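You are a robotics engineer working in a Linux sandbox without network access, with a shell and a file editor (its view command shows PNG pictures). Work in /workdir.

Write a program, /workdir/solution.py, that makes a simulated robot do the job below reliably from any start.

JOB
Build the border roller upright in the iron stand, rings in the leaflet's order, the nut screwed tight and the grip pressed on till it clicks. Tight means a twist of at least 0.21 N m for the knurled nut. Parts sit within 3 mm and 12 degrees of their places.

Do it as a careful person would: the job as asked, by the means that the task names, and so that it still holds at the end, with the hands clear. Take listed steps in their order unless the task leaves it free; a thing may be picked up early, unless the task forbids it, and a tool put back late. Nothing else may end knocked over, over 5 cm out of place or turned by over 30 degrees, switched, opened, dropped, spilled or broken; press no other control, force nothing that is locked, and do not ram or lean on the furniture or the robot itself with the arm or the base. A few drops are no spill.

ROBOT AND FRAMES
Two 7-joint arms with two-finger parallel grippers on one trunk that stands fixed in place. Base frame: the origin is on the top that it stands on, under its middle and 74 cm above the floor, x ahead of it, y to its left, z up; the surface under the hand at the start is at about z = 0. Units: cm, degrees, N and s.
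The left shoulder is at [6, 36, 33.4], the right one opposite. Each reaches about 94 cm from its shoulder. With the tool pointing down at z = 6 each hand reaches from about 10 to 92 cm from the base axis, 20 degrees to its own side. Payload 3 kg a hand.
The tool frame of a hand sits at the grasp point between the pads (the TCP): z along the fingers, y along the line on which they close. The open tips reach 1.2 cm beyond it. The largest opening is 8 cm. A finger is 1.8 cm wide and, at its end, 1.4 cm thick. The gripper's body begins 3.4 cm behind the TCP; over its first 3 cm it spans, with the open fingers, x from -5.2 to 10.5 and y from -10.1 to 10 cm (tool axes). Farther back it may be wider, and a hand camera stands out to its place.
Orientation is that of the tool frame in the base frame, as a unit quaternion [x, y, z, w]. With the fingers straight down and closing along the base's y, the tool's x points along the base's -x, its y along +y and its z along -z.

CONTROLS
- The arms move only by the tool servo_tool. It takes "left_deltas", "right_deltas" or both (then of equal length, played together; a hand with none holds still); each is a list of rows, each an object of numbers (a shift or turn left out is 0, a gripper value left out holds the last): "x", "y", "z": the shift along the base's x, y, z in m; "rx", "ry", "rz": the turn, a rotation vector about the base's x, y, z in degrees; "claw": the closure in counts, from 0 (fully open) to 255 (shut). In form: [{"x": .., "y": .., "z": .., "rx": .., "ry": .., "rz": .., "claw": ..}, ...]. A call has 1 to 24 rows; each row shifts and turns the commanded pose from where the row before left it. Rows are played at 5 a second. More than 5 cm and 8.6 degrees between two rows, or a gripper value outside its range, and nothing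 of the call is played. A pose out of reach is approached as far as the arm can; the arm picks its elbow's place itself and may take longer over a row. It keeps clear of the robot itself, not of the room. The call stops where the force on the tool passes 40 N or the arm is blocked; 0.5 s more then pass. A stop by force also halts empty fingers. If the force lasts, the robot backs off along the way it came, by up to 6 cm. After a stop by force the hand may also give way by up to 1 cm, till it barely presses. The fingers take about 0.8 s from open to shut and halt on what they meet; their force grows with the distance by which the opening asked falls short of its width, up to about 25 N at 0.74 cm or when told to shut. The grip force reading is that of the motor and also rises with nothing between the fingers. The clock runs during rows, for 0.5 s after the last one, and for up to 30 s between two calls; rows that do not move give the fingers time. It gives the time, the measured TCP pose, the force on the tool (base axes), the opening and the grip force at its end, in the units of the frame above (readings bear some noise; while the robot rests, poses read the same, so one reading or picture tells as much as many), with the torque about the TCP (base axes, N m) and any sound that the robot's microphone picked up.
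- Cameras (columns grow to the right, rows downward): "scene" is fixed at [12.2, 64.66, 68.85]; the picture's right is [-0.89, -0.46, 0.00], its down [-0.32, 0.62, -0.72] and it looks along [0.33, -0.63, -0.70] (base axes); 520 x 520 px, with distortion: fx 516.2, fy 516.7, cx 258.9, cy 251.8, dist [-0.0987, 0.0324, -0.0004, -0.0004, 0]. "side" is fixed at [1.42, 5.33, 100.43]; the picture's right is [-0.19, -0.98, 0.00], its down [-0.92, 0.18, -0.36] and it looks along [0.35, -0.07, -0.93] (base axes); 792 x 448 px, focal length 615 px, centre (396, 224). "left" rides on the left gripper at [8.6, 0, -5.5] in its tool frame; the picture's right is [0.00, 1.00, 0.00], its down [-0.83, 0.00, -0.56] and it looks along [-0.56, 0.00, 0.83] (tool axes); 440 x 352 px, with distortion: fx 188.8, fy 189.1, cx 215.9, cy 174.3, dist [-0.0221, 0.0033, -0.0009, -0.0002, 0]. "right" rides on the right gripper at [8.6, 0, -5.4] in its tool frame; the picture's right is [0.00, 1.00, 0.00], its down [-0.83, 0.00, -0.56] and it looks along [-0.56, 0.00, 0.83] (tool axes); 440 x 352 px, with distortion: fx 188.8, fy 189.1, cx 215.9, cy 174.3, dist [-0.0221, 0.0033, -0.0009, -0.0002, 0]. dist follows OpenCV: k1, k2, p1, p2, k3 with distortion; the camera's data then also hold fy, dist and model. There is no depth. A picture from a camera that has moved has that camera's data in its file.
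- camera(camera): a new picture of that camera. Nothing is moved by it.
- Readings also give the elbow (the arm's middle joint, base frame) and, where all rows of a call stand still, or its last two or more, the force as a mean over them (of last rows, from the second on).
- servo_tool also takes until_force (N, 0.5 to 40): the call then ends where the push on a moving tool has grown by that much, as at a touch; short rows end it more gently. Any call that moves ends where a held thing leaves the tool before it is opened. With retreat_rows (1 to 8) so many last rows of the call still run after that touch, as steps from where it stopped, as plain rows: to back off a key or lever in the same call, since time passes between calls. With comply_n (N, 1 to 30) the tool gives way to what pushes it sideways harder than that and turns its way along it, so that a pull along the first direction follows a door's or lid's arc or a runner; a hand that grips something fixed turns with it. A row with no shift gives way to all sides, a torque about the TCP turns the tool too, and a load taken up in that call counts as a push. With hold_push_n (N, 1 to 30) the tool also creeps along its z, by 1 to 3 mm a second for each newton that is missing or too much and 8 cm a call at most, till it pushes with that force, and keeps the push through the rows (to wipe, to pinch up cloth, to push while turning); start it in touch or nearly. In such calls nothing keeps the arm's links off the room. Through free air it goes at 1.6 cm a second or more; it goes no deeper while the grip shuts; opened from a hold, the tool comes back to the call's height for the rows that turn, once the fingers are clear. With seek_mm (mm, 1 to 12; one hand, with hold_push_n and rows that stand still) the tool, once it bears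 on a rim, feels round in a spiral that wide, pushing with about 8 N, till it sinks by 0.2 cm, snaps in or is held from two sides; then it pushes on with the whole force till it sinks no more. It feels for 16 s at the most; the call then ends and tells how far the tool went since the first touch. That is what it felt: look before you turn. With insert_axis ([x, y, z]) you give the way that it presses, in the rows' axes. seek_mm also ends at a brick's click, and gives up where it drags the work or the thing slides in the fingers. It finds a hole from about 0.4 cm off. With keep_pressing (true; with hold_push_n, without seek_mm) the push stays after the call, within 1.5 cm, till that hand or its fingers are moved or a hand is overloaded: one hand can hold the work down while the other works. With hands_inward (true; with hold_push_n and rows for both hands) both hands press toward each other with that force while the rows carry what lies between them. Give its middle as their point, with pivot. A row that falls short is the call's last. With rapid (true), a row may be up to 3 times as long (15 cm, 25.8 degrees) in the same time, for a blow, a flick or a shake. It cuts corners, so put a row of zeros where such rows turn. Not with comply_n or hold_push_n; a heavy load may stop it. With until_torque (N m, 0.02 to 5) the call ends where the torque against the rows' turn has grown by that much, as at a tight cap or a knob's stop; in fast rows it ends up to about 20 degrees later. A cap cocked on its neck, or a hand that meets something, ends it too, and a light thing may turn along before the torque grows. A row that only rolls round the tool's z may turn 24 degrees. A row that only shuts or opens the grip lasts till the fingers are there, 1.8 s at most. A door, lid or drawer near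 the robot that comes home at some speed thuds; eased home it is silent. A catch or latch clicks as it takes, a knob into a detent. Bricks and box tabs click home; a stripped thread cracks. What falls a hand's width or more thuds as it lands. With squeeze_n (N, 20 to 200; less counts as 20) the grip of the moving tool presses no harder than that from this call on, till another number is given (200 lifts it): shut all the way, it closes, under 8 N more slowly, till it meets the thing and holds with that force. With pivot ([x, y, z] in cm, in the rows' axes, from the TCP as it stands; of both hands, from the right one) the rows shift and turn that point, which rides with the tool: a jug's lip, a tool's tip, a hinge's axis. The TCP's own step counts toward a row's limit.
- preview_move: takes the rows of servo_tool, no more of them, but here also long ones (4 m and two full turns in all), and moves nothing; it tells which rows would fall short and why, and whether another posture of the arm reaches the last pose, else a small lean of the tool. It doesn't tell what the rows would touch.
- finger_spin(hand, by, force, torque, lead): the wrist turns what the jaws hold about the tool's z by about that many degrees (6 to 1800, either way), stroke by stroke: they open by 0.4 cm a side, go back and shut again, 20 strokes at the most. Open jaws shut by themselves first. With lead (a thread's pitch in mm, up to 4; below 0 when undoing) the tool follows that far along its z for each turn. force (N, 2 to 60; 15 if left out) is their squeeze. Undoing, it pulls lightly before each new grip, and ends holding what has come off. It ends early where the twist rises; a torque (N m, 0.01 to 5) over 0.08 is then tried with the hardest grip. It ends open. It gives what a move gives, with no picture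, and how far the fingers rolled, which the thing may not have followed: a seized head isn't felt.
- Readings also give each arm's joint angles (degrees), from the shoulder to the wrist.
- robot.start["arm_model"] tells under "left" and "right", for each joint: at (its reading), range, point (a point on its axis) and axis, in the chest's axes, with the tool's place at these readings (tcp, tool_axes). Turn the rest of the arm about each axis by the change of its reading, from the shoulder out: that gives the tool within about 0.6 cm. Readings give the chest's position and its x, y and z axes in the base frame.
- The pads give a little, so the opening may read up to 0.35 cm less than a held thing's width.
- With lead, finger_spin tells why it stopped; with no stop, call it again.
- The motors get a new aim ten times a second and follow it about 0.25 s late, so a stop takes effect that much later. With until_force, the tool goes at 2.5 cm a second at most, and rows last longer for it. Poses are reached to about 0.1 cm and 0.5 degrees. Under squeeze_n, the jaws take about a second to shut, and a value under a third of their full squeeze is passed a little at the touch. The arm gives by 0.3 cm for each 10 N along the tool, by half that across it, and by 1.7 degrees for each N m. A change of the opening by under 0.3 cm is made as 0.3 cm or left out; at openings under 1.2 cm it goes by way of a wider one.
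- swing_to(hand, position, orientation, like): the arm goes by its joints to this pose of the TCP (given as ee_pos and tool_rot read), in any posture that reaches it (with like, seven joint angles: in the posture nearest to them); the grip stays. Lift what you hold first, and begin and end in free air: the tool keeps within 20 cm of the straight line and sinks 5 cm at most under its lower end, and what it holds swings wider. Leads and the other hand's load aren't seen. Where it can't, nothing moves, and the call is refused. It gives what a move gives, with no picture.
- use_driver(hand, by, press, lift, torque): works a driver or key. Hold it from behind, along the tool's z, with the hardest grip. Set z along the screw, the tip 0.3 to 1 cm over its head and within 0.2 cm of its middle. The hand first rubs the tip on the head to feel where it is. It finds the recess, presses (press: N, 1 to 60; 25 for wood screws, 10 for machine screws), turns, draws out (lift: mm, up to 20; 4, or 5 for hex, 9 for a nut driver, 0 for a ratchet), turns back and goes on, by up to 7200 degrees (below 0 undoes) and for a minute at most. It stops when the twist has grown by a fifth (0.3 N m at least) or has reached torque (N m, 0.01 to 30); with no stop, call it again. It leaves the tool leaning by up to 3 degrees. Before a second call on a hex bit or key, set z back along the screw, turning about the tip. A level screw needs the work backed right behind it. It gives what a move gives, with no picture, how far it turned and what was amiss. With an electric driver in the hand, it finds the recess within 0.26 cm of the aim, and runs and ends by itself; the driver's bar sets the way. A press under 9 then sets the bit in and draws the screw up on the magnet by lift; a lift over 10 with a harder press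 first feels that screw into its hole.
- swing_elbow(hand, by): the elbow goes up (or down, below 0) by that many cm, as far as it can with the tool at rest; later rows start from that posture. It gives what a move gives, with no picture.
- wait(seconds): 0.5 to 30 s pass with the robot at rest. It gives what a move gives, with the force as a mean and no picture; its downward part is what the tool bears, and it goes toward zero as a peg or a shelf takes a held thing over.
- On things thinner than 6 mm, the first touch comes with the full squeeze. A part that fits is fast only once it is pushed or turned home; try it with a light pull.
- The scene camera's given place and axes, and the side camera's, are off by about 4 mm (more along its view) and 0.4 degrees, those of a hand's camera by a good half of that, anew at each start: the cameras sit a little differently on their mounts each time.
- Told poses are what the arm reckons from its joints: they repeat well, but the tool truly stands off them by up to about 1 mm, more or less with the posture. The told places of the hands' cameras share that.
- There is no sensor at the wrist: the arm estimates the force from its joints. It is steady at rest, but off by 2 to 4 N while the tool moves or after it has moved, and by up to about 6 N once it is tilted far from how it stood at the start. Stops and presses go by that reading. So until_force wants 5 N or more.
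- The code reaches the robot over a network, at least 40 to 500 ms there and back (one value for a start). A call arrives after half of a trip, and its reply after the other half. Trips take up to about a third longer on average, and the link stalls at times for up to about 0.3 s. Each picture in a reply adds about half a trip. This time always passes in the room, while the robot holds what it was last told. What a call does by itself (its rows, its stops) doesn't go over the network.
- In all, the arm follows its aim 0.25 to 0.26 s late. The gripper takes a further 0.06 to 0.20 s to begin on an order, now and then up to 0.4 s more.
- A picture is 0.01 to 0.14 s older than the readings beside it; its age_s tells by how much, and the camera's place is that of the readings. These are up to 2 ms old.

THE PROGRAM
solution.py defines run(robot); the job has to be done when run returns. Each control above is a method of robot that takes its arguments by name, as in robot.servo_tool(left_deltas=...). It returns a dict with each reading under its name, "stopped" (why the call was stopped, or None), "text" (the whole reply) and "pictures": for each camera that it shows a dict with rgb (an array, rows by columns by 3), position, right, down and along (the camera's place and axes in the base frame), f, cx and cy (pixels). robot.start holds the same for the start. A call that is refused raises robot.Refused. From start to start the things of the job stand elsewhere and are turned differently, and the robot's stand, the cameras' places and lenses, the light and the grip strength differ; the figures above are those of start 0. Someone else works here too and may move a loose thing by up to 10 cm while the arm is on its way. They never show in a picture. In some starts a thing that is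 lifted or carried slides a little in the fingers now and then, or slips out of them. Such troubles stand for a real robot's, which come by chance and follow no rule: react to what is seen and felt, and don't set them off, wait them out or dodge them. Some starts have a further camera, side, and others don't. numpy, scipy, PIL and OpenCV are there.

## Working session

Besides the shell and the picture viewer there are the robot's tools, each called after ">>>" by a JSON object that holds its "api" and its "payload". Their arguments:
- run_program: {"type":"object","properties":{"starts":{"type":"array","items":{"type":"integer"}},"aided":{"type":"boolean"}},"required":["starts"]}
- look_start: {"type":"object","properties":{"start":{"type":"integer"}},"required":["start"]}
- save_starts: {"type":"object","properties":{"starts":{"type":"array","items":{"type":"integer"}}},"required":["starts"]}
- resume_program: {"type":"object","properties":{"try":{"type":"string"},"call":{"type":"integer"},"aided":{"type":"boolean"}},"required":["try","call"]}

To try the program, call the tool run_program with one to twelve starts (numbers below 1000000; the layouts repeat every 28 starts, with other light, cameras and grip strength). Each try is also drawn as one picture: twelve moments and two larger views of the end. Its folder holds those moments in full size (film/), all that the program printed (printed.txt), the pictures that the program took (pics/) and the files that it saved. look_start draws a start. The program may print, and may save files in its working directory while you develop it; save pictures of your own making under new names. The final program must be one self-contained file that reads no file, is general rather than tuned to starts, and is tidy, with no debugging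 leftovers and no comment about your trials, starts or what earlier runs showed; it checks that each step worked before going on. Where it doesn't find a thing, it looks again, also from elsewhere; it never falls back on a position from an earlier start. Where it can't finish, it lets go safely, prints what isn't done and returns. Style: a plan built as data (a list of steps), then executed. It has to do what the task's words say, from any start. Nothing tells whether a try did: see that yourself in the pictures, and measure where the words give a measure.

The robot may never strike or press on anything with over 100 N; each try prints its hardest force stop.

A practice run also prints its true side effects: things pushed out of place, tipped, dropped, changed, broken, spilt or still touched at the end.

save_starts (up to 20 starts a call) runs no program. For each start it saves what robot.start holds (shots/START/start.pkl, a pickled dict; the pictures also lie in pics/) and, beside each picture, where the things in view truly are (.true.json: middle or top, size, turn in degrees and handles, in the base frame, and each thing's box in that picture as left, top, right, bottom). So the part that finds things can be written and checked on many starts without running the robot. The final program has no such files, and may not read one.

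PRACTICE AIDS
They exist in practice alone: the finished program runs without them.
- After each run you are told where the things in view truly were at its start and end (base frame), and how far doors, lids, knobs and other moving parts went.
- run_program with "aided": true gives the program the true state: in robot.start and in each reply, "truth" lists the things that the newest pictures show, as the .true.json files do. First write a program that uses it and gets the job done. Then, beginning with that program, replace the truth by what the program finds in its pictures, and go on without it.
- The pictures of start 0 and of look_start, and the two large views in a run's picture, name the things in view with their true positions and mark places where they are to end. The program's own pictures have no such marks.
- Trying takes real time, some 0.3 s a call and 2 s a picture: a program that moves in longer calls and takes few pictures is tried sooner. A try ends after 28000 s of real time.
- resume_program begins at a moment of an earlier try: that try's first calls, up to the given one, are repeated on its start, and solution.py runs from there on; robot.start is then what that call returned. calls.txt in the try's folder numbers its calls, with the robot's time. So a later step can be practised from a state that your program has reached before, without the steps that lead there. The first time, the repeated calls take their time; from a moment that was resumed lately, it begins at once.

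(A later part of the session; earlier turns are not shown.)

>>> {"api": "run_program", "payload": {"starts": [224,227,228,233,236,237,238,241,244,245,246,248]}}

```text
start 224: the program ran to its end; ended at 1224 s after 499 calls; force stops 0; side effects: none; picture: runs/030_start224/film.png
truly, at the start (base frame, cm): iron stand middle [37.0, -2.0, 2.5], turned -90.0 degrees; roller spindle middle [47.5, 23.0, 2.2], turned -97.0 degrees; metal flange middle [37.2, 16.1, 1.0], turned -170.0 degrees; bar ring middle [46.9, -6.4, 1.2], turned 97.0 degrees; wooden spacer middle [24.2, 30.6, 1.0], turned -148.0 degrees; dot ring middle [17.6, 12.8, 0.6], turned 71.0 degrees; wooden spacer middle [50.3, 5.4, 1.0], turned -49.0 degrees; leaf ring middle [21.4, -11.9, 1.1], turned 56.0 degrees; wooden spacer middle [36.5, -32.7, 1.0], turned -91.0 degrees; diamond ring middle [33.4, 28.5, 1.2], turned -77.0 degrees; wooden spacer middle [37.4, -23.9, 1.0], turned 81.0 degrees; cross ring middle [46.3, -36.3, 1.2], turned 79.0 degrees; metal flange middle [28.9, -32.2, 1.0], turned -122.0 degrees; knurled nut middle [37.0, -18.4, 1.1], turned -1.0 degrees; wooden grip middle [35.1, -40.6, 1.9], turned 129.0 degrees; border roller leaflet middle [64.2, -2.0, 13.3], turned -90.0 degrees
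truly, at the end (base frame, cm): iron stand middle [37.0, -2.0, 2.5], turned -90.0 degrees; roller spindle middle [37.0, -2.0, 12.1], turned -91.0 degrees; metal flange middle [36.9, -2.0, 9.6], turned -168.0 degrees; bar ring middle [37.0, -2.0, 10.6], turned 89.0 degrees; wooden spacer middle [37.0, -2.0, 17.6], turned -149.0 degrees; dot ring middle [37.0, -2.0, 12.6], turned 90.0 degrees; wooden spacer middle [37.0, -2.1, 15.6], turned -50.0 degrees; leaf ring middle [37.0, -2.0, 14.6], turned 179.0 degrees; wooden spacer middle [37.0, -2.0, 13.6], turned -91.0 degrees; diamond ring middle [37.0, -2.0, 16.6], turned -92.0 degrees; wooden spacer middle [37.0, -2.0, 11.6], turned 80.0 degrees; cross ring middle [37.0, -2.0, 18.6], turned 88.0 degrees; metal flange middle [36.9, -2.0, 19.6], turned -123.0 degrees; knurled nut middle [37.0, -2.0, 20.5], turned -53.0 degrees; wooden grip middle [37.0, -2.0, 23.9], turned 90.0 degrees; address label middle [28.5, -61.5, 7.5], turned -90.0 degrees
The leaflet's order of rings: blue, red, green, yellow, purple
Trying to set the grip on the stud: the right hand fell short on its way (stopped in row 24 (right hand): the held thing left the tool; the commanded pose is now the measured one).
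Trying to set the grip on the stud: the right hand fell short on its way (stopped in row 4 (right hand): the held thing left the tool; the commanded pose is now the measured one).
The border roller is built.

start 227: the program ran to its end; ended at 904 s after 419 calls; force stops 0; side effects: none; picture: runs/030_start227/film.png
truly, at the start (base frame, cm): iron stand middle [37.4, -6.2, 2.5], turned -90.0 degrees; roller spindle middle [48.1, 18.7, 2.2], turned -101.0 degrees; metal flange middle [44.9, -15.5, 1.0], turned 1.0 degrees; bar ring middle [41.6, -27.7, 1.2], turned -86.0 degrees; wooden spacer middle [21.9, 8.1, 0.8], turned 110.0 degrees; dot ring middle [36.9, 19.9, 1.2], turned -178.0 degrees; wooden spacer middle [37.9, 11.0, 1.0], turned -173.0 degrees; leaf ring middle [27.4, -4.6, 1.2], turned 173.0 degrees; wooden spacer middle [42.9, -41.8, 1.0], turned 155.0 degrees; diamond ring middle [11.0, 15.2, 0.6], turned 78.0 degrees; wooden spacer middle [48.2, -24.2, 1.0], turned 84.0 degrees; cross ring middle [23.4, -43.1, 1.2], turned -100.0 degrees; metal flange middle [22.7, -28.4, 1.0], turned 168.0 degrees; knurled nut middle [50.6, -7.5, 1.1], turned 84.0 degrees; wooden grip middle [51.6, -34.4, 1.9], turned -25.0 degrees; border roller leaflet middle [64.6, -4.9, 13.3], turned -91.0 degrees
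truly, at the end (base frame, cm): iron stand middle [37.4, -6.3, 2.5], turned -91.0 degrees; roller spindle middle [37.4, -6.3, 12.1], turned -90.0 degrees; metal flange middle [37.4, -6.3, 9.6], turned 31.0 degrees; bar ring middle [37.4, -6.3, 10.6], turned -91.0 degrees; wooden spacer middle [37.3, -6.4, 17.6], turned -38.0 degrees; dot ring middle [37.3, -6.4, 12.6], turned -180.0 degrees; wooden spacer middle [37.4, -6.3, 13.6], turned 177.0 degrees; leaf ring middle [37.4, -6.3, 14.6], turned 180.0 degrees; wooden spacer middle [37.4, -6.3, 11.6], turned 164.0 degrees; diamond ring middle [37.4, -6.4, 16.6], turned 90.0 degrees; wooden spacer middle [37.4, -6.4, 15.6], turned 94.0 degrees; cross ring middle [37.4, -6.4, 18.6], turned -89.0 degrees; metal flange middle [37.3, -6.3, 19.6], turned 177.0 degrees; knurled nut middle [37.4, -6.3, 20.5], turned 61.0 degrees; wooden grip middle [37.4, -6.3, 23.9], turned -82.0 degrees; address label middle [28.5, -66.5, 7.5], turned -90.0 degrees
The leaflet's order of rings: blue, red, green, yellow, purple
The border roller is built.

start 228: the program ran to its end; ended at 1018 s after 444 calls; force stops 0; side effects: none; picture: runs/030_start228/film.png
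truly, at the start (base frame, cm): iron stand middle [37.0, -2.0, 2.5], turned -90.0 degrees; roller spindle middle [47.5, 23.0, 2.2], turned -100.0 degrees; metal flange middle [37.5, 20.5, 1.0], turned -90.0 degrees; bar ring middle [49.7, -14.9, 1.2], turned 52.0 degrees; wooden spacer middle [28.4, 34.6, 1.0], turned 6.0 degrees; dot ring middle [36.2, 35.3, 1.2], turned 5.0 degrees; wooden spacer middle [41.0, 10.6, 1.0], turned 44.0 degrees; leaf ring middle [25.4, 1.7, 1.2], turned 149.0 degrees; wooden spacer middle [33.9, -19.3, 1.0], turned 172.0 degrees; diamond ring middle [26.3, 18.6, 1.2], turned 16.0 degrees; wooden spacer middle [39.7, -11.5, 1.0], turned -23.0 degrees; cross ring middle [32.4, -32.6, 1.2], turned -91.0 degrees; metal flange middle [45.8, -35.0, 1.0], turned 109.0 degrees; knurled nut middle [51.0, 3.7, 1.1], turned -134.0 degrees; wooden grip middle [39.2, -30.7, 1.9], turned 15.0 degrees; border roller leaflet middle [64.8, 8.5, 13.3], turned -89.0 degrees
truly, at the end (base frame, cm): iron stand middle [37.0, -2.0, 2.5], turned -90.0 degrees; roller spindle middle [37.0, -2.0, 12.1], turned -89.0 degrees; metal flange middle [37.0, -2.1, 9.6], turned -99.0 degrees; bar ring middle [37.0, -2.0, 10.6], turned 91.0 degrees; wooden spacer middle [37.0, -2.0, 17.6], turned -2.0 degrees; dot ring middle [37.0, -2.0, 12.6], turned 0.0 degrees; wooden spacer middle [37.0, -2.0, 11.6], turned 55.0 degrees; leaf ring middle [37.0, -2.0, 14.6], turned -180.0 degrees; wooden spacer middle [37.0, -2.0, 15.6], turned -178.0 degrees; diamond ring middle [37.0, -2.0, 16.6], turned 0.0 degrees; wooden spacer middle [37.1, -2.0, 13.6], turned -26.0 degrees; cross ring middle [37.0, -2.0, 18.6], turned -91.0 degrees; metal flange middle [37.0, -2.0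, 19.6], turned 119.0 degrees; knurled nut middle [37.0, -2.0, 20.5], turned 124.0 degrees; wooden grip middle [37.0, -2.0, 23.9], turned 90.0 degrees; address label middle [28.5, -61.5, 7.5], turned -90.0 degrees
The leaflet's order of rings: blue, red, green, yellow, purple
Trying to thread spacer 2: the spacer is no longer where it was seen.
The border roller is built.

start 233: the program ran to its end; ended at 971 s after 425 calls; force stops 0; side effects: none; picture: runs/030_start233/film.png
truly, at the start (base frame, cm): iron stand middle [40.4, -9.9, 2.5], turned 97.0 degrees; roller spindle middle [47.5, 13.0, 2.2], turned -112.0 degrees; metal flange middle [37.5, 10.5, 1.0], turned -90.0 degrees; bar ring middle [37.2, -29.6, 1.2], turned 127.0 degrees; wooden spacer middle [21.6, 4.2, 0.9], turned -79.0 degrees; dot ring middle [30.7, 24.5, 1.2], turned -118.0 degrees; wooden spacer middle [37.7, 2.1, 1.0], turned 77.0 degrees; leaf ring middle [24.6, -19.2, 1.2], turned -91.0 degrees; wooden spacer middle [23.5, -41.0, 1.0], turned 27.0 degrees; diamond ring middle [22.4, 11.0, 1.2], turned -93.0 degrees; wooden spacer middle [44.7, -25.5, 1.0], turned 78.0 degrees; cross ring middle [25.1, -49.8, 1.2], turned -4.0 degrees; metal flange middle [38.5, -45.8, 1.0], turned 56.0 degrees; knurled nut middle [50.4, -28.2, 1.1], turned -146.0 degrees; wooden grip middle [29.0, -39.4, 1.9], turned 143.0 degrees; border roller leaflet middle [64.1, -15.4, 13.3], turned -91.0 degrees
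truly, at the end (base frame, cm): iron stand middle [40.4, -9.9, 2.5], turned 97.0 degrees; roller spindle middle [40.4, -9.9, 12.1], turned -84.0 degrees; metal flange middle [40.3, -9.9, 19.6], turned -104.0 degrees; bar ring middle [40.4, -9.9, 10.6], turned 96.0 degrees; wooden spacer middle [40.4, -9.9, 15.6], turned -72.0 degrees; dot ring middle [40.4, -9.9, 12.6], turned -84.0 degrees; wooden spacer middle [40.4, -9.9, 13.6], turned 63.0 degrees; leaf ring middle [40.4, -9.9, 14.6], turned -83.0 degrees; wooden spacer middle [40.4, -9.9, 17.6], turned 14.0 degrees; diamond ring middle [40.4, -9.9, 16.6], turned -84.0 degrees; wooden spacer middle [40.3, -9.9, 11.6], turned 83.0 degrees; cross ring middle [40.4, -9.9, 18.6], turned 6.0 degrees; metal flange middle [40.4, -9.8, 9.6], turned 66.0 degrees; knurled nut middle [40.4, -9.9, 20.5], turned -164.0 degrees; wooden grip middle [40.4, -9.9, 23.9], turned -95.0 degrees; yellow t-shirt middle [25.3, 48.9, 3.2], its own corners (two of the hem, then the upper outer ends) [[17.4, 48.5, 0.1], [24.6, 49.4, 0.1], [30.2, 39.1, 0.1], [19.8, 56.6, 0.1]], the middle of its top edge [33.6, 46.7, 0.5], 20% lying open
The leaflet's order of rings: blue, red, green, yellow, purple
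The border roller is built.

start 236: the program ran to its end; ended at 953 s after 437 calls; force stops 0; side effects: none; picture: runs/030_start236/film.png
truly, at the start (base frame, cm): iron stand middle [37.0, 3.0, 2.5], turned -90.0 degrees; roller spindle middle [47.5, 28.0, 2.2], turned -95.0 degrees; metal flange middle [38.2, 22.0, 1.0], turned -115.0 degrees; bar ring middle [49.4, 7.5, 1.2], turned -92.0 degrees; wooden spacer middle [13.6, 25.6, 0.4], turned -71.0 degrees; dot ring middle [25.2, 40.6, 1.2], turned 164.0 degrees; wooden spacer middle [44.8, 14.0, 1.0], turned 100.0 degrees; leaf ring middle [18.6, -4.7, 0.6], turned -146.0 degrees; wooden spacer middle [39.8, -23.0, 1.0], turned 100.0 degrees; diamond ring middle [26.7, 18.6, 1.2], turned 126.0 degrees; wooden spacer middle [46.9, -2.3, 1.0], turned -74.0 degrees; cross ring middle [29.6, -36.9, 1.2], turned 40.0 degrees; metal flange middle [38.0, -33.6, 1.0], turned -142.0 degrees; knurled nut middle [38.3, -13.5, 1.1], turned 36.0 degrees; wooden grip middle [29.2, -11.7, 1.9], turned -60.0 degrees; border roller leaflet middle [64.0, -2.6, 13.3], turned -89.0 degrees
truly, at the end (base frame, cm): iron stand middle [37.0, 3.0, 2.5], turned -90.0 degrees; roller spindle middle [37.0, 3.0, 12.1], turned 91.0 degrees; metal flange middle [37.0, 3.1, 9.6], turned -117.0 degrees; bar ring middle [37.0, 3.0, 10.6], turned -89.0 degrees; wooden spacer middle [37.0, 2.9, 17.6], turned -113.0 degrees; dot ring middle [37.0, 3.0, 12.6], turned -179.0 degrees; wooden spacer middle [37.1, 2.9, 13.6], turned 67.0 degrees; leaf ring middle [37.0, 3.0, 14.6], turned 91.0 degrees; wooden spacer middle [37.0, 3.1, 11.6], turned 103.0 degrees; diamond ring middle [37.0, 3.0, 16.6],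 turned 89.0 degrees; wooden spacer middle [37.0, 3.0, 15.6], turned -55.0 degrees; cross ring middle [37.0, 3.0, 18.6], turned -3.0 degrees; metal flange middle [37.0, 2.9, 19.6], turned -153.0 degrees; knurled nut middle [37.0, 3.0, 20.5], turned 8.0 degrees; wooden grip middle [37.0, 3.0, 23.9], turned -80.0 degrees; address label middle [28.5, -56.5, 7.5], turned -90.0 degrees
The leaflet's order of rings: blue, red, green, yellow, purple
The border roller is built.

start 237: the program ran to its end; ended at 937 s after 406 calls; force stops 0; side effects: none; picture: runs/030_start237/film.png
truly, at the start (base frame, cm): iron stand middle [37.0, -2.0, 2.5], turned -90.0 degrees; roller spindle middle [47.5, 23.0, 2.2], turned -100.0 degrees; metal flange middle [38.9, 17.7, 1.0], turned 119.0 degrees; bar ring middle [41.6, -22.3, 1.2], turned -90.0 degrees; wooden spacer middle [36.7, 24.8, 1.0], turned -173.0 degrees; dot ring middle [14.9, 12.7, 0.6], turned 7.0 degrees; wooden spacer middle [49.9, -9.8, 1.0], turned -84.0 degrees; leaf ring middle [18.4, -9.9, 0.6], turned -115.0 degrees; wooden spacer middle [26.2, -24.2, 1.0], turned -150.0 degrees; diamond ring middle [15.6, 21.8, 0.6], turned -132.0 degrees; wooden spacer middle [44.1, -12.3, 1.0], turned -128.0 degrees; cross ring middle [29.2, -17.1, 1.2], turned 62.0 degrees; metal flange middle [25.2, -41.2, 1.0], turned 34.0 degrees; knurled nut middle [47.4, 3.0, 1.1], turned -112.0 degrees; wooden grip middle [53.4, -31.0, 1.5], turned -62.0 degrees; border roller leaflet middle [63.9, -1.7, 13.3], turned -89.0 degrees
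truly, at the end (base frame, cm): iron stand middle [36.9, -1.9, 2.5], turned -90.0 degrees; roller spindle middle [36.9, -2.0, 12.1], turned -89.0 degrees; metal flange middle [36.8, -2.0, 9.6], turned 120.0 degrees; bar ring middle [36.8, -1.9, 10.6], turned -90.0 degrees; wooden spacer middle [36.9, -1.9, 15.6], turned -174.0 degrees; dot ring middle [36.8, -2.0, 12.6], turned -1.0 degrees; wooden spacer middle [36.8, -2.0, 17.6], turned -65.0 degrees; leaf ring middle [36.9, -2.0, 14.6], turned -91.0 degrees; wooden spacer middle [36.9, -1.9, 13.6], turned -151.0 degrees; diamond ring middle [36.9, -2.0, 16.6], turned -92.0 degrees; wooden spacer middle [36.8, -2.0, 11.6], turned -110.0 degrees; cross ring middle [36.9, -2.0, 18.6], turned 87.0 degrees; metal flange middle [36.9, -2.0, 19.6], turned 5.0 degrees; knurled nut middle [36.9, -2.0, 20.5], turned -139.0 degrees; wooden grip middle [36.9, -2.0, 23.9], turned -46.0 degrees; address label middle [28.5, -61.5, 7.5], turned -90.0 degrees
The leaflet's order of rings: blue, red, green, yellow, purple
The border roller is built.

start 238: the program ran to its end; ended at 1077 s after 457 calls; force stops 0; side effects: none; picture: runs/030_start238/film.png
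truly, at the start (base frame, cm): iron stand middle [32.0, 3.0, 2.5], turned -90.0 degrees; roller spindle middle [42.5, 28.0, 2.2], turned -95.0 degrees; metal flange middle [32.5, 25.5, 1.0], turned -90.0 degrees; bar ring middle [41.7, -9.5, 1.2], turned 64.0 degrees; wooden spacer middle [25.2, 15.1, 1.0], turned 72.0 degrees; dot ring middle [22.4, 34.0, 1.2], turned -175.0 degrees; wooden spacer middle [35.8, 15.1, 1.0], turned -91.0 degrees; leaf ring middle [21.6, -5.4, 1.2], turned 88.0 degrees; wooden spacer middle [39.8, -31.6, 1.0], turned -136.0 degrees; diamond ring middle [16.8, 17.9, 1.2], turned -114.0 degrees; wooden spacer middle [45.0, -1.7, 1.0], turned -125.0 degrees; cross ring middle [24.1, -13.2, 1.2], turned 78.0 degrees; metal flange middle [29.6, -35.7, 1.0], turned 127.0 degrees; knurled nut middle [45.0, 11.8, 1.1], turned -162.0 degrees; wooden grip middle [22.1, -35.5, 1.9], turned 44.0 degrees; border roller leaflet middle [59.3, 5.3, 13.3], turned -89.0 degrees
truly, at the end (base frame, cm): iron stand middle [32.0, 3.0, 2.5], turned -90.0 degrees; roller spindle middle [32.0, 3.0, 12.1], turned -90.0 degrees; metal flange middle [32.0, 3.1, 9.6], turned -90.0 degrees; bar ring middle [32.0, 3.0, 10.6], turned 89.0 degrees; wooden spacer middle [32.0, 2.9, 15.6], turned 53.0 degrees; dot ring middle [32.0, 3.0, 12.6], turned 179.0 degrees; wooden spacer middle [32.1, 3.1, 13.6], turned -70.0 degrees; leaf ring middle [32.0, 3.0, 14.6], turned -1.0 degrees; wooden spacer middle [32.0, 3.0, 11.6], turned -137.0 degrees; diamond ring middle [32.0, 3.0, 16.6], turned -91.0 degrees; wooden spacer middle [32.0, 3.0, 17.6], turned -85.0 degrees; cross ring middle [32.0, 3.0, 18.6], turned 89.0 degrees; metal flange middle [32.0, 2.9, 19.6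], turned 125.0 degrees; knurled nut middle [32.0, 3.0, 20.5], turned 139.0 degrees; wooden grip middle [32.0, 3.0, 23.9], turned 50.0 degrees; address label middle [23.5, -56.5, 7.5], turned -90.0 degrees
The leaflet's order of rings: blue, red, green, yellow, purple
Trying to thread spacer 3: the right arm would come too near something.
The border roller is built.

start 241: the program ran to its end; ended at 984 s after 430 calls; force stops 0; side effects: none; picture: runs/030_start241/film.png
truly, at the start (base frame, cm): iron stand middle [31.7, -3.6, 2.5], turned -70.0 degrees; roller spindle middle [42.5, 23.0, 2.2], turned -100.0 degrees; metal flange middle [32.5, 18.7, 1.0], turned -22.0 degrees; bar ring middle [43.0, -16.5, 1.2], turned 164.0 degrees; wooden spacer middle [16.4, 23.1, 0.9], turned 145.0 degrees; dot ring middle [27.2, 30.2, 1.2], turned -4.0 degrees; wooden spacer middle [45.8, 5.0, 1.0], turned 23.0 degrees; leaf ring middle [17.4, -8.4, 1.2], turned 32.0 degrees; wooden spacer middle [45.4, -33.1, 1.0], turned -134.0 degrees; diamond ring middle [13.3, 13.3, 0.6], turned 161.0 degrees; wooden spacer middle [31.4, -17.7, 1.0], turned -87.0 degrees; cross ring middle [31.9, -28.6, 1.2], turned 138.0 degrees; metal flange middle [38.9, -33.1, 1.0], turned -88.0 degrees; knurled nut middle [44.3, -3.7, 1.1], turned -71.0 degrees; wooden grip middle [33.5, -38.7, 1.9], turned 26.0 degrees; border roller leaflet middle [59.8, -2.2, 13.3], turned -89.0 degrees
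truly, at the end (base frame, cm): iron stand middle [31.6, -3.6, 2.5], turned -70.0 degrees; roller spindle middle [31.6, -3.6, 12.1], turned -69.0 degrees; metal flange middle [31.7, -3.7, 9.6], turned -22.0 degrees; bar ring middle [31.7, -3.6, 10.6], turned -160.0 degrees; wooden spacer middle [31.7, -3.6, 17.6], turned 166.0 degrees; dot ring middle [31.6, -3.6, 12.6], turned 23.0 degrees; wooden spacer middle [31.7, -3.6, 15.6], turned 3.0 degrees; leaf ring middle [31.7, -3.6, 14.6], turned 21.0 degrees; wooden spacer middle [31.6, -3.7, 11.6], turned -136.0 degrees; diamond ring middle [31.7, -3.6, 16.6], turned -160.0 degrees; wooden spacer middle [31.6, -3.6, 13.6], turned -48.0 degrees; cross ring middle [31.7, -3.6, 18.6], turned 110.0 degrees; metal flange middle [31.7, -3.6, 19.6], turned -89.0 degrees; knurled nut middle [31.6, -3.6, 20.5], turned -130.0 degrees; wooden grip middle [31.6, -3.6, 23.9], turned 50.0 degrees; address label middle [23.5, -61.5, 7.5], turned -90.0 degrees
The leaflet's order of rings: blue, red, green, yellow, purple
The border roller is built.

start 244: the program ran to its end; ended at 997 s after 450 calls; force stops 0; side effects: none; picture: runs/030_start244/film.png
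truly, at the start (base frame, cm): iron stand middle [37.7, -2.9, 2.5], turned -90.0 degrees; roller spindle middle [48.0, 22.2, 2.2], turned -97.0 degrees; metal flange middle [38.1, 19.6, 1.0], turned -90.0 degrees; bar ring middle [38.8, -24.4, 1.2], turned -82.0 degrees; wooden spacer middle [28.4, 34.9, 1.0], turned -174.0 degrees; dot ring middle [35.7, 35.1, 1.2], turned 60.0 degrees; wooden spacer middle [39.1, 6.3, 1.0], turned 22.0 degrees; leaf ring middle [24.0, -12.8, 1.2], turned 101.0 degrees; wooden spacer middle [40.7, -39.1, 1.0], turned 117.0 degrees; diamond ring middle [31.6, 16.1, 1.2], turned -75.0 degrees; wooden spacer middle [48.7, -21.5, 1.0], turned 127.0 degrees; cross ring middle [48.8, -37.6, 1.2], turned -176.0 degrees; metal flange middle [28.4, -24.6, 1.0], turned 116.0 degrees; knurled nut middle [49.9, -3.3, 1.1], turned -13.0 degrees; wooden grip middle [28.9, -38.8, 1.9], turned 5.0 degrees; border roller leaflet middle [64.7, -5.3, 13.3], turned -91.0 degrees
truly, at the end (base frame, cm): iron stand middle [37.7, -2.9, 2.5], turned -90.0 degrees; roller spindle middle [37.7, -2.9, 12.1], turned -91.0 degrees; metal flange middle [37.6, -2.9, 9.6], turned -90.0 degrees; bar ring middle [37.7, -2.9, 10.6], turned -91.0 degrees; wooden spacer middle [37.7, -2.9, 15.6], turned -175.0 degrees; dot ring middle [37.7, -2.9, 12.6], turned 89.0 degrees; wooden spacer middle [37.6, -2.8, 17.6], turned 60.0 degrees; leaf ring middle [37.7, -2.9, 14.6], turned 87.0 degrees; wooden spacer middle [37.6, -2.8, 11.6], turned 116.0 degrees; diamond ring middle [37.6, -2.9, 16.6], turned -91.0 degrees; wooden spacer middle [37.7, -2.9, 13.6], turned 124.0 degrees; cross ring middle [37.6, -2.9, 18.6], turned 179.0 degrees; metal flange middle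 [37.6, -2.9, 19.6], turned 115.0 degrees; knurled nut middle [37.7, -2.9, 20.5], turned -56.0 degrees; wooden grip middle [37.7, -2.9, 23.9], turned 82.0 degrees; address label middle [28.5, -61.5, 7.5], turned -90.0 degrees
The leaflet's order of rings: blue, red, green, yellow, purple
The border roller is built.

start 245: the program ran to its end; ended at 1852 s after 470 calls; force stops 0; side effects: none; picture: runs/030_start245/film.png
truly, at the start (base frame, cm): iron stand middle [42.7, -14.9, 2.5], turned -2.0 degrees; roller spindle middle [47.5, 13.0, 2.2], turned -127.0 degrees; metal flange middle [41.3, 9.4, 1.0], turned 163.0 degrees; bar ring middle [38.0, -33.5, 1.2], turned -82.0 degrees; wooden spacer middle [32.3, 8.5, 1.0], turned -62.0 degrees; dot ring middle [25.3, 22.2, 1.2], turned 68.0 degrees; wooden spacer middle [37.5, 1.0, 1.0], turned -90.0 degrees; leaf ring middle [18.1, -17.1, 0.6], turned 77.0 degrees; wooden spacer middle [25.1, -30.8, 1.0], turned 71.0 degrees; diamond ring middle [20.8, 6.4, 1.0], turned 49.0 degrees; wooden spacer middle [44.9, -26.7, 1.0], turned 73.0 degrees; cross ring middle [22.9, -44.1, 1.2], turned -44.0 degrees; metal flange middle [40.7, -43.4, 1.0], turned -70.0 degrees; knurled nut middle [43.0, -5.1, 1.1], turned 37.0 degrees; wooden grip middle [48.7, -44.0, 1.9], turned -62.0 degrees; border roller leaflet middle [64.2, -12.0, 13.3], turned -90.0 degrees
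truly, at the end (base frame, cm): iron stand middle [42.4, -14.9, 2.5], turned -6.0 degrees; roller spindle middle [42.4, -14.9, 12.1], turned -95.0 degrees; metal flange middle [42.4, -14.9, 19.6], turned 157.0 degrees; bar ring middle [42.4, -14.9, 10.6], turned -95.0 degrees; wooden spacer middle [42.5, -15.0, 11.6], turned -81.0 degrees; dot ring middle [42.5, -14.9, 12.6], turned 86.0 degrees; wooden spacer middle [42.4, -14.9, 13.6], turned -96.0 degrees; leaf ring middle [42.4, -14.9, 14.6], turned 83.0 degrees; wooden spacer middle [42.5, -14.9, 17.6], turned 63.0 degrees; diamond ring middle [42.4, -14.9, 16.6], turned -96.0 degrees; wooden spacer middle [42.4, -14.8, 15.6], turned 48.0 degrees; cross ring middle [42.4, -14.9, 18.6], turned -6.0 degrees; metal flange middle [42.5, -14.9, 9.6], turned -70.0 degrees; knurled nut middle [42.4, -14.9, 20.5], turned -54.0 degrees; wooden grip middle [42.4, -14.9, 23.9], turned -72.0 degrees; yellow t-shirt middle [25.3, 48.9, 3.2], its own corners (two of the hem, then the upper outer ends) [[17.4, 48.5, 0.1], [24.6, 49.4, 0.1], [30.2, 39.1, 0.1], [19.8, 56.6, 0.1]], the middle of its top edge [33.6, 46.7, 0.5], 20% lying open
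The leaflet's order of rings: blue, red, green, yellow, purple
Trying to screw the nut tight: the nut is not tight on the flange.
The border roller is built.

start 246: the program ran to its end; ended at 1320 s after 678 calls; force stops 0; side effects: none; picture: runs/030_start246/film.png
truly, at the start (base frame, cm): iron stand middle [36.9, -11.3, 2.5], turned -91.0 degrees; roller spindle middle [48.0, 13.4, 2.2], turned -96.0 degrees; metal flange middle [36.4, 6.5, 1.0], turned 177.0 degrees; bar ring middle [37.4, -32.8, 1.2], turned -83.0 degrees; wooden spacer middle [34.2, 19.0, 1.0], turned 20.0 degrees; dot ring middle [26.2, 24.7, 1.2], turned -8.0 degrees; wooden spacer middle [48.1, -12.7, 1.0], turned -110.0 degrees; leaf ring middle [27.1, -14.5, 1.2], turned -16.0 degrees; wooden spacer middle [23.6, -32.2, 1.0], turned -75.0 degrees; diamond ring middle [12.8, 12.6, 0.6], turned 158.0 degrees; wooden spacer middle [43.7, -25.8, 1.0], turned -79.0 degrees; cross ring middle [20.5, -46.6, 1.1], turned 26.0 degrees; metal flange middle [29.3, -39.3, 1.0], turned 10.0 degrees; knurled nut middle [47.4, -3.6, 1.1], turned -78.0 degrees; wooden grip middle [35.9, -49.0, 1.9], turned 42.0 degrees; border roller leaflet middle [64.5, -8.6, 13.3], turned -89.0 degrees
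truly, at the end (base frame, cm): iron stand middle [36.9, -11.3, 2.5], turned -92.0 degrees; roller spindle middle [36.9, -11.3, 12.1], turned -93.0 degrees; metal flange middle [36.8, -11.3, 9.6], turned 165.0 degrees; bar ring middle [36.9, -11.3, 10.6], turned -91.0 degrees; wooden spacer middle [36.9, -11.3, 15.6], turned 28.0 degrees; dot ring middle [36.9, -11.3, 12.6], turned -5.0 degrees; wooden spacer middle [36.8, -11.3, 13.6], turned -80.0 degrees; leaf ring middle [36.9, -11.3, 14.6], turned -4.0 degrees; wooden spacer middle [36.9, -11.3, 17.6], turned -68.0 degrees; diamond ring middle [36.9, -11.3, 16.6], turned 178.0 degrees; wooden spacer middle [36.8, -11.3, 11.6], turned -71.0 degrees; cross ring middle [36.9, -11.3, 18.6], turned 87.0 degrees; metal flange middle [36.8, -11.3, 19.6], turned -2.0 degrees; knurled nut middle [36.9, -11.3, 20.5], turned -121.0 degrees; wooden grip middle [36.9, -11.3, 23.9], turned -11.0 degrees; yellow t-shirt middle [25.3, 48.9, 3.2], its own corners (two of the hem, then the upper outer ends) [[17.4, 48.5, 0.1], [24.6, 49.4, 0.1], [30.2, 39.1, 0.1], [19.8, 56.6, 0.1]], the middle of its top edge [33.6, 46.7, 0.5], 20% lying open
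The leaflet's order of rings: blue, red, green, yellow, purple
Trying to make room round the stand: the right hand fell short on its way (stopped in row 4 (right hand): the held thing left the tool; the commanded pose is now the measured one).
Trying to thread ring 4: the right hand fell short on its way (stopped in row 5 (right hand): the held thing left the tool; the commanded pose is now the measured one).
Trying to set the grip on the stud: the right hand fell short on its way (stopped in row 5 (right hand): the held thing left the tool; the commanded pose is now the measured one).
Trying to set the grip on the stud: the right hand fell short on its way (stopped in row 5 (right hand): the held thing left the tool; the commanded pose is now the measured one).
Trying to set the grip on the stud: the grip doesn't go onto the stud.
The border roller is built.

start 248: the program ran to its end; ended at 1071 s after 474 calls; force stops 0; side effects: none; picture: runs/030_start248/film.png
truly, at the start (base frame, cm): iron stand middle [39.0, -6.2, 2.5], turned -165.0 degrees; roller spindle middle [42.5, 18.0, 2.2], turned -129.0 degrees; metal flange middle [32.5, 15.5, 1.0], turned -90.0 degrees; bar ring middle [33.0, -28.5, 1.2], turned -82.0 degrees; wooden spacer middle [16.9, 25.7, 1.0], turned -2.0 degrees; dot ring middle [8.9, 5.9, 0.6], turned 180.0 degrees; wooden spacer middle [34.3, 6.6, 1.0], turned -90.0 degrees; leaf ring middle [18.6, -15.7, 1.2], turned 162.0 degrees; wooden spacer middle [21.9, -24.5, 1.0], turned -65.0 degrees; diamond ring middle [25.4, 8.6, 1.2], turned -149.0 degrees; wooden spacer middle [34.5, -21.8, 1.0], turned 80.0 degrees; cross ring middle [20.6, -44.9, 1.2], turned -25.0 degrees; metal flange middle [22.4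, -35.5, 1.0], turned 156.0 degrees; knurled nut middle [44.6, -18.5, 1.1], turned 16.0 degrees; wooden grip middle [31.3, -36.3, 1.9], turned 153.0 degrees; border roller leaflet middle [59.2, -5.6, 13.3], turned -90.0 degrees
truly, at the end (base frame, cm): iron stand middle [39.0, -6.2, 2.5], turned -165.0 degrees; roller spindle middle [39.0, -6.2, 12.1], turned -75.0 degrees; metal flange middle [39.0, -6.2, 9.6], turned -70.0 degrees; bar ring middle [39.0, -6.2, 10.6], turned -75.0 degrees; wooden spacer middle [38.9, -6.3, 17.6], turned -7.0 degrees; dot ring middle [39.0, -6.2, 12.6], turned -168.0 degrees; wooden spacer middle [39.0, -6.1, 11.6], turned -100.0 degrees; leaf ring middle [39.0, -6.2, 14.6], turned -165.0 degrees; wooden spacer middle [39.0, -6.2, 13.6], turned -70.0 degrees; diamond ring middle [39.0, -6.2, 16.6], turned -165.0 degrees; wooden spacer middle [39.0, -6.3, 15.6], turned 74.0 degrees; cross ring middle [39.0, -6.2, 18.6], turned -76.0 degrees; metal flange middle [39.1, -6.2, 19.6], turned 89.0 degrees; knurled nut middle [39.0, -6.2, 20.5], turned 0.0 degrees; wooden grip middle [39.0, -6.2, 23.9], turned -86.0 degrees; address label middle [23.5, -66.5, 7.5], turned -90.0 degrees
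The leaflet's order of rings: blue, red, green, yellow, purple
Trying to thread ring 4: the yellow ring is no longer where it was seen.
The border roller is built.
```

```bash
cd /workdir; md5sum solution.py; ls runs/030_start245 runs/030_start245/pics | head -30; head -5 runs/030_start245/calls.txt; grep -n -i "finger_spin" runs/030_start245/calls.txt | cut -c1-260; cat runs/030_start245/printed.txt
```

```text
16b7b5d7c6e949afc2e6565f76ebc30c  solution.py
runs/030_start245:
calls.txt
film
film.png
pics
printed.txt
solution.py

runs/030_start245/pics:
000_left.json
000_left.png
000_right.json
000_right.png
000_scene.json
000_scene.png
000_side.json
000_side.png
010_left.json
010_left.png
012_left.json
012_left.png
015_left.json
015_left.png
020_right.json
020_right.png
022_right.json
022_right.png
025_right.json
025_right.png
028_right.json
1 1.9 s servo_tool
2 3.3 s servo_tool
3 7.9 s servo_tool
4 9.7 s swing_to
5 11.5 s servo_tool
357:357 743.4 s finger_spin
360:360 796.7 s finger_spin
363:363 850.9 s finger_spin
365:365 916.1 s finger_spin
366:366 976.5 s finger_spin
367:367 1037.5 s finger_spin
370:370 1101.6 s finger_spin
372:372 1155.9 s finger_spin
404:404 1251.8 s finger_spin
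406:406 1288.4 s finger_spin
409:409 1357.6 s finger_spin
411:411 1402.0 s finger_spin
413:413 1470.6 s finger_spin
414:414 1515.8 s finger_spin
416:416 1577.5 s finger_spin
418:418 1615.1 s finger_spin
420:420 1677.1 s finger_spin
423:423 1717.4 s finger_spin
426:426 1781.7 s finger_spin
The leaflet's order of rings: blue, red, green, yellow, purple
Trying to screw the nut tight: the nut is not tight on the flange.
The border roller is built.
```

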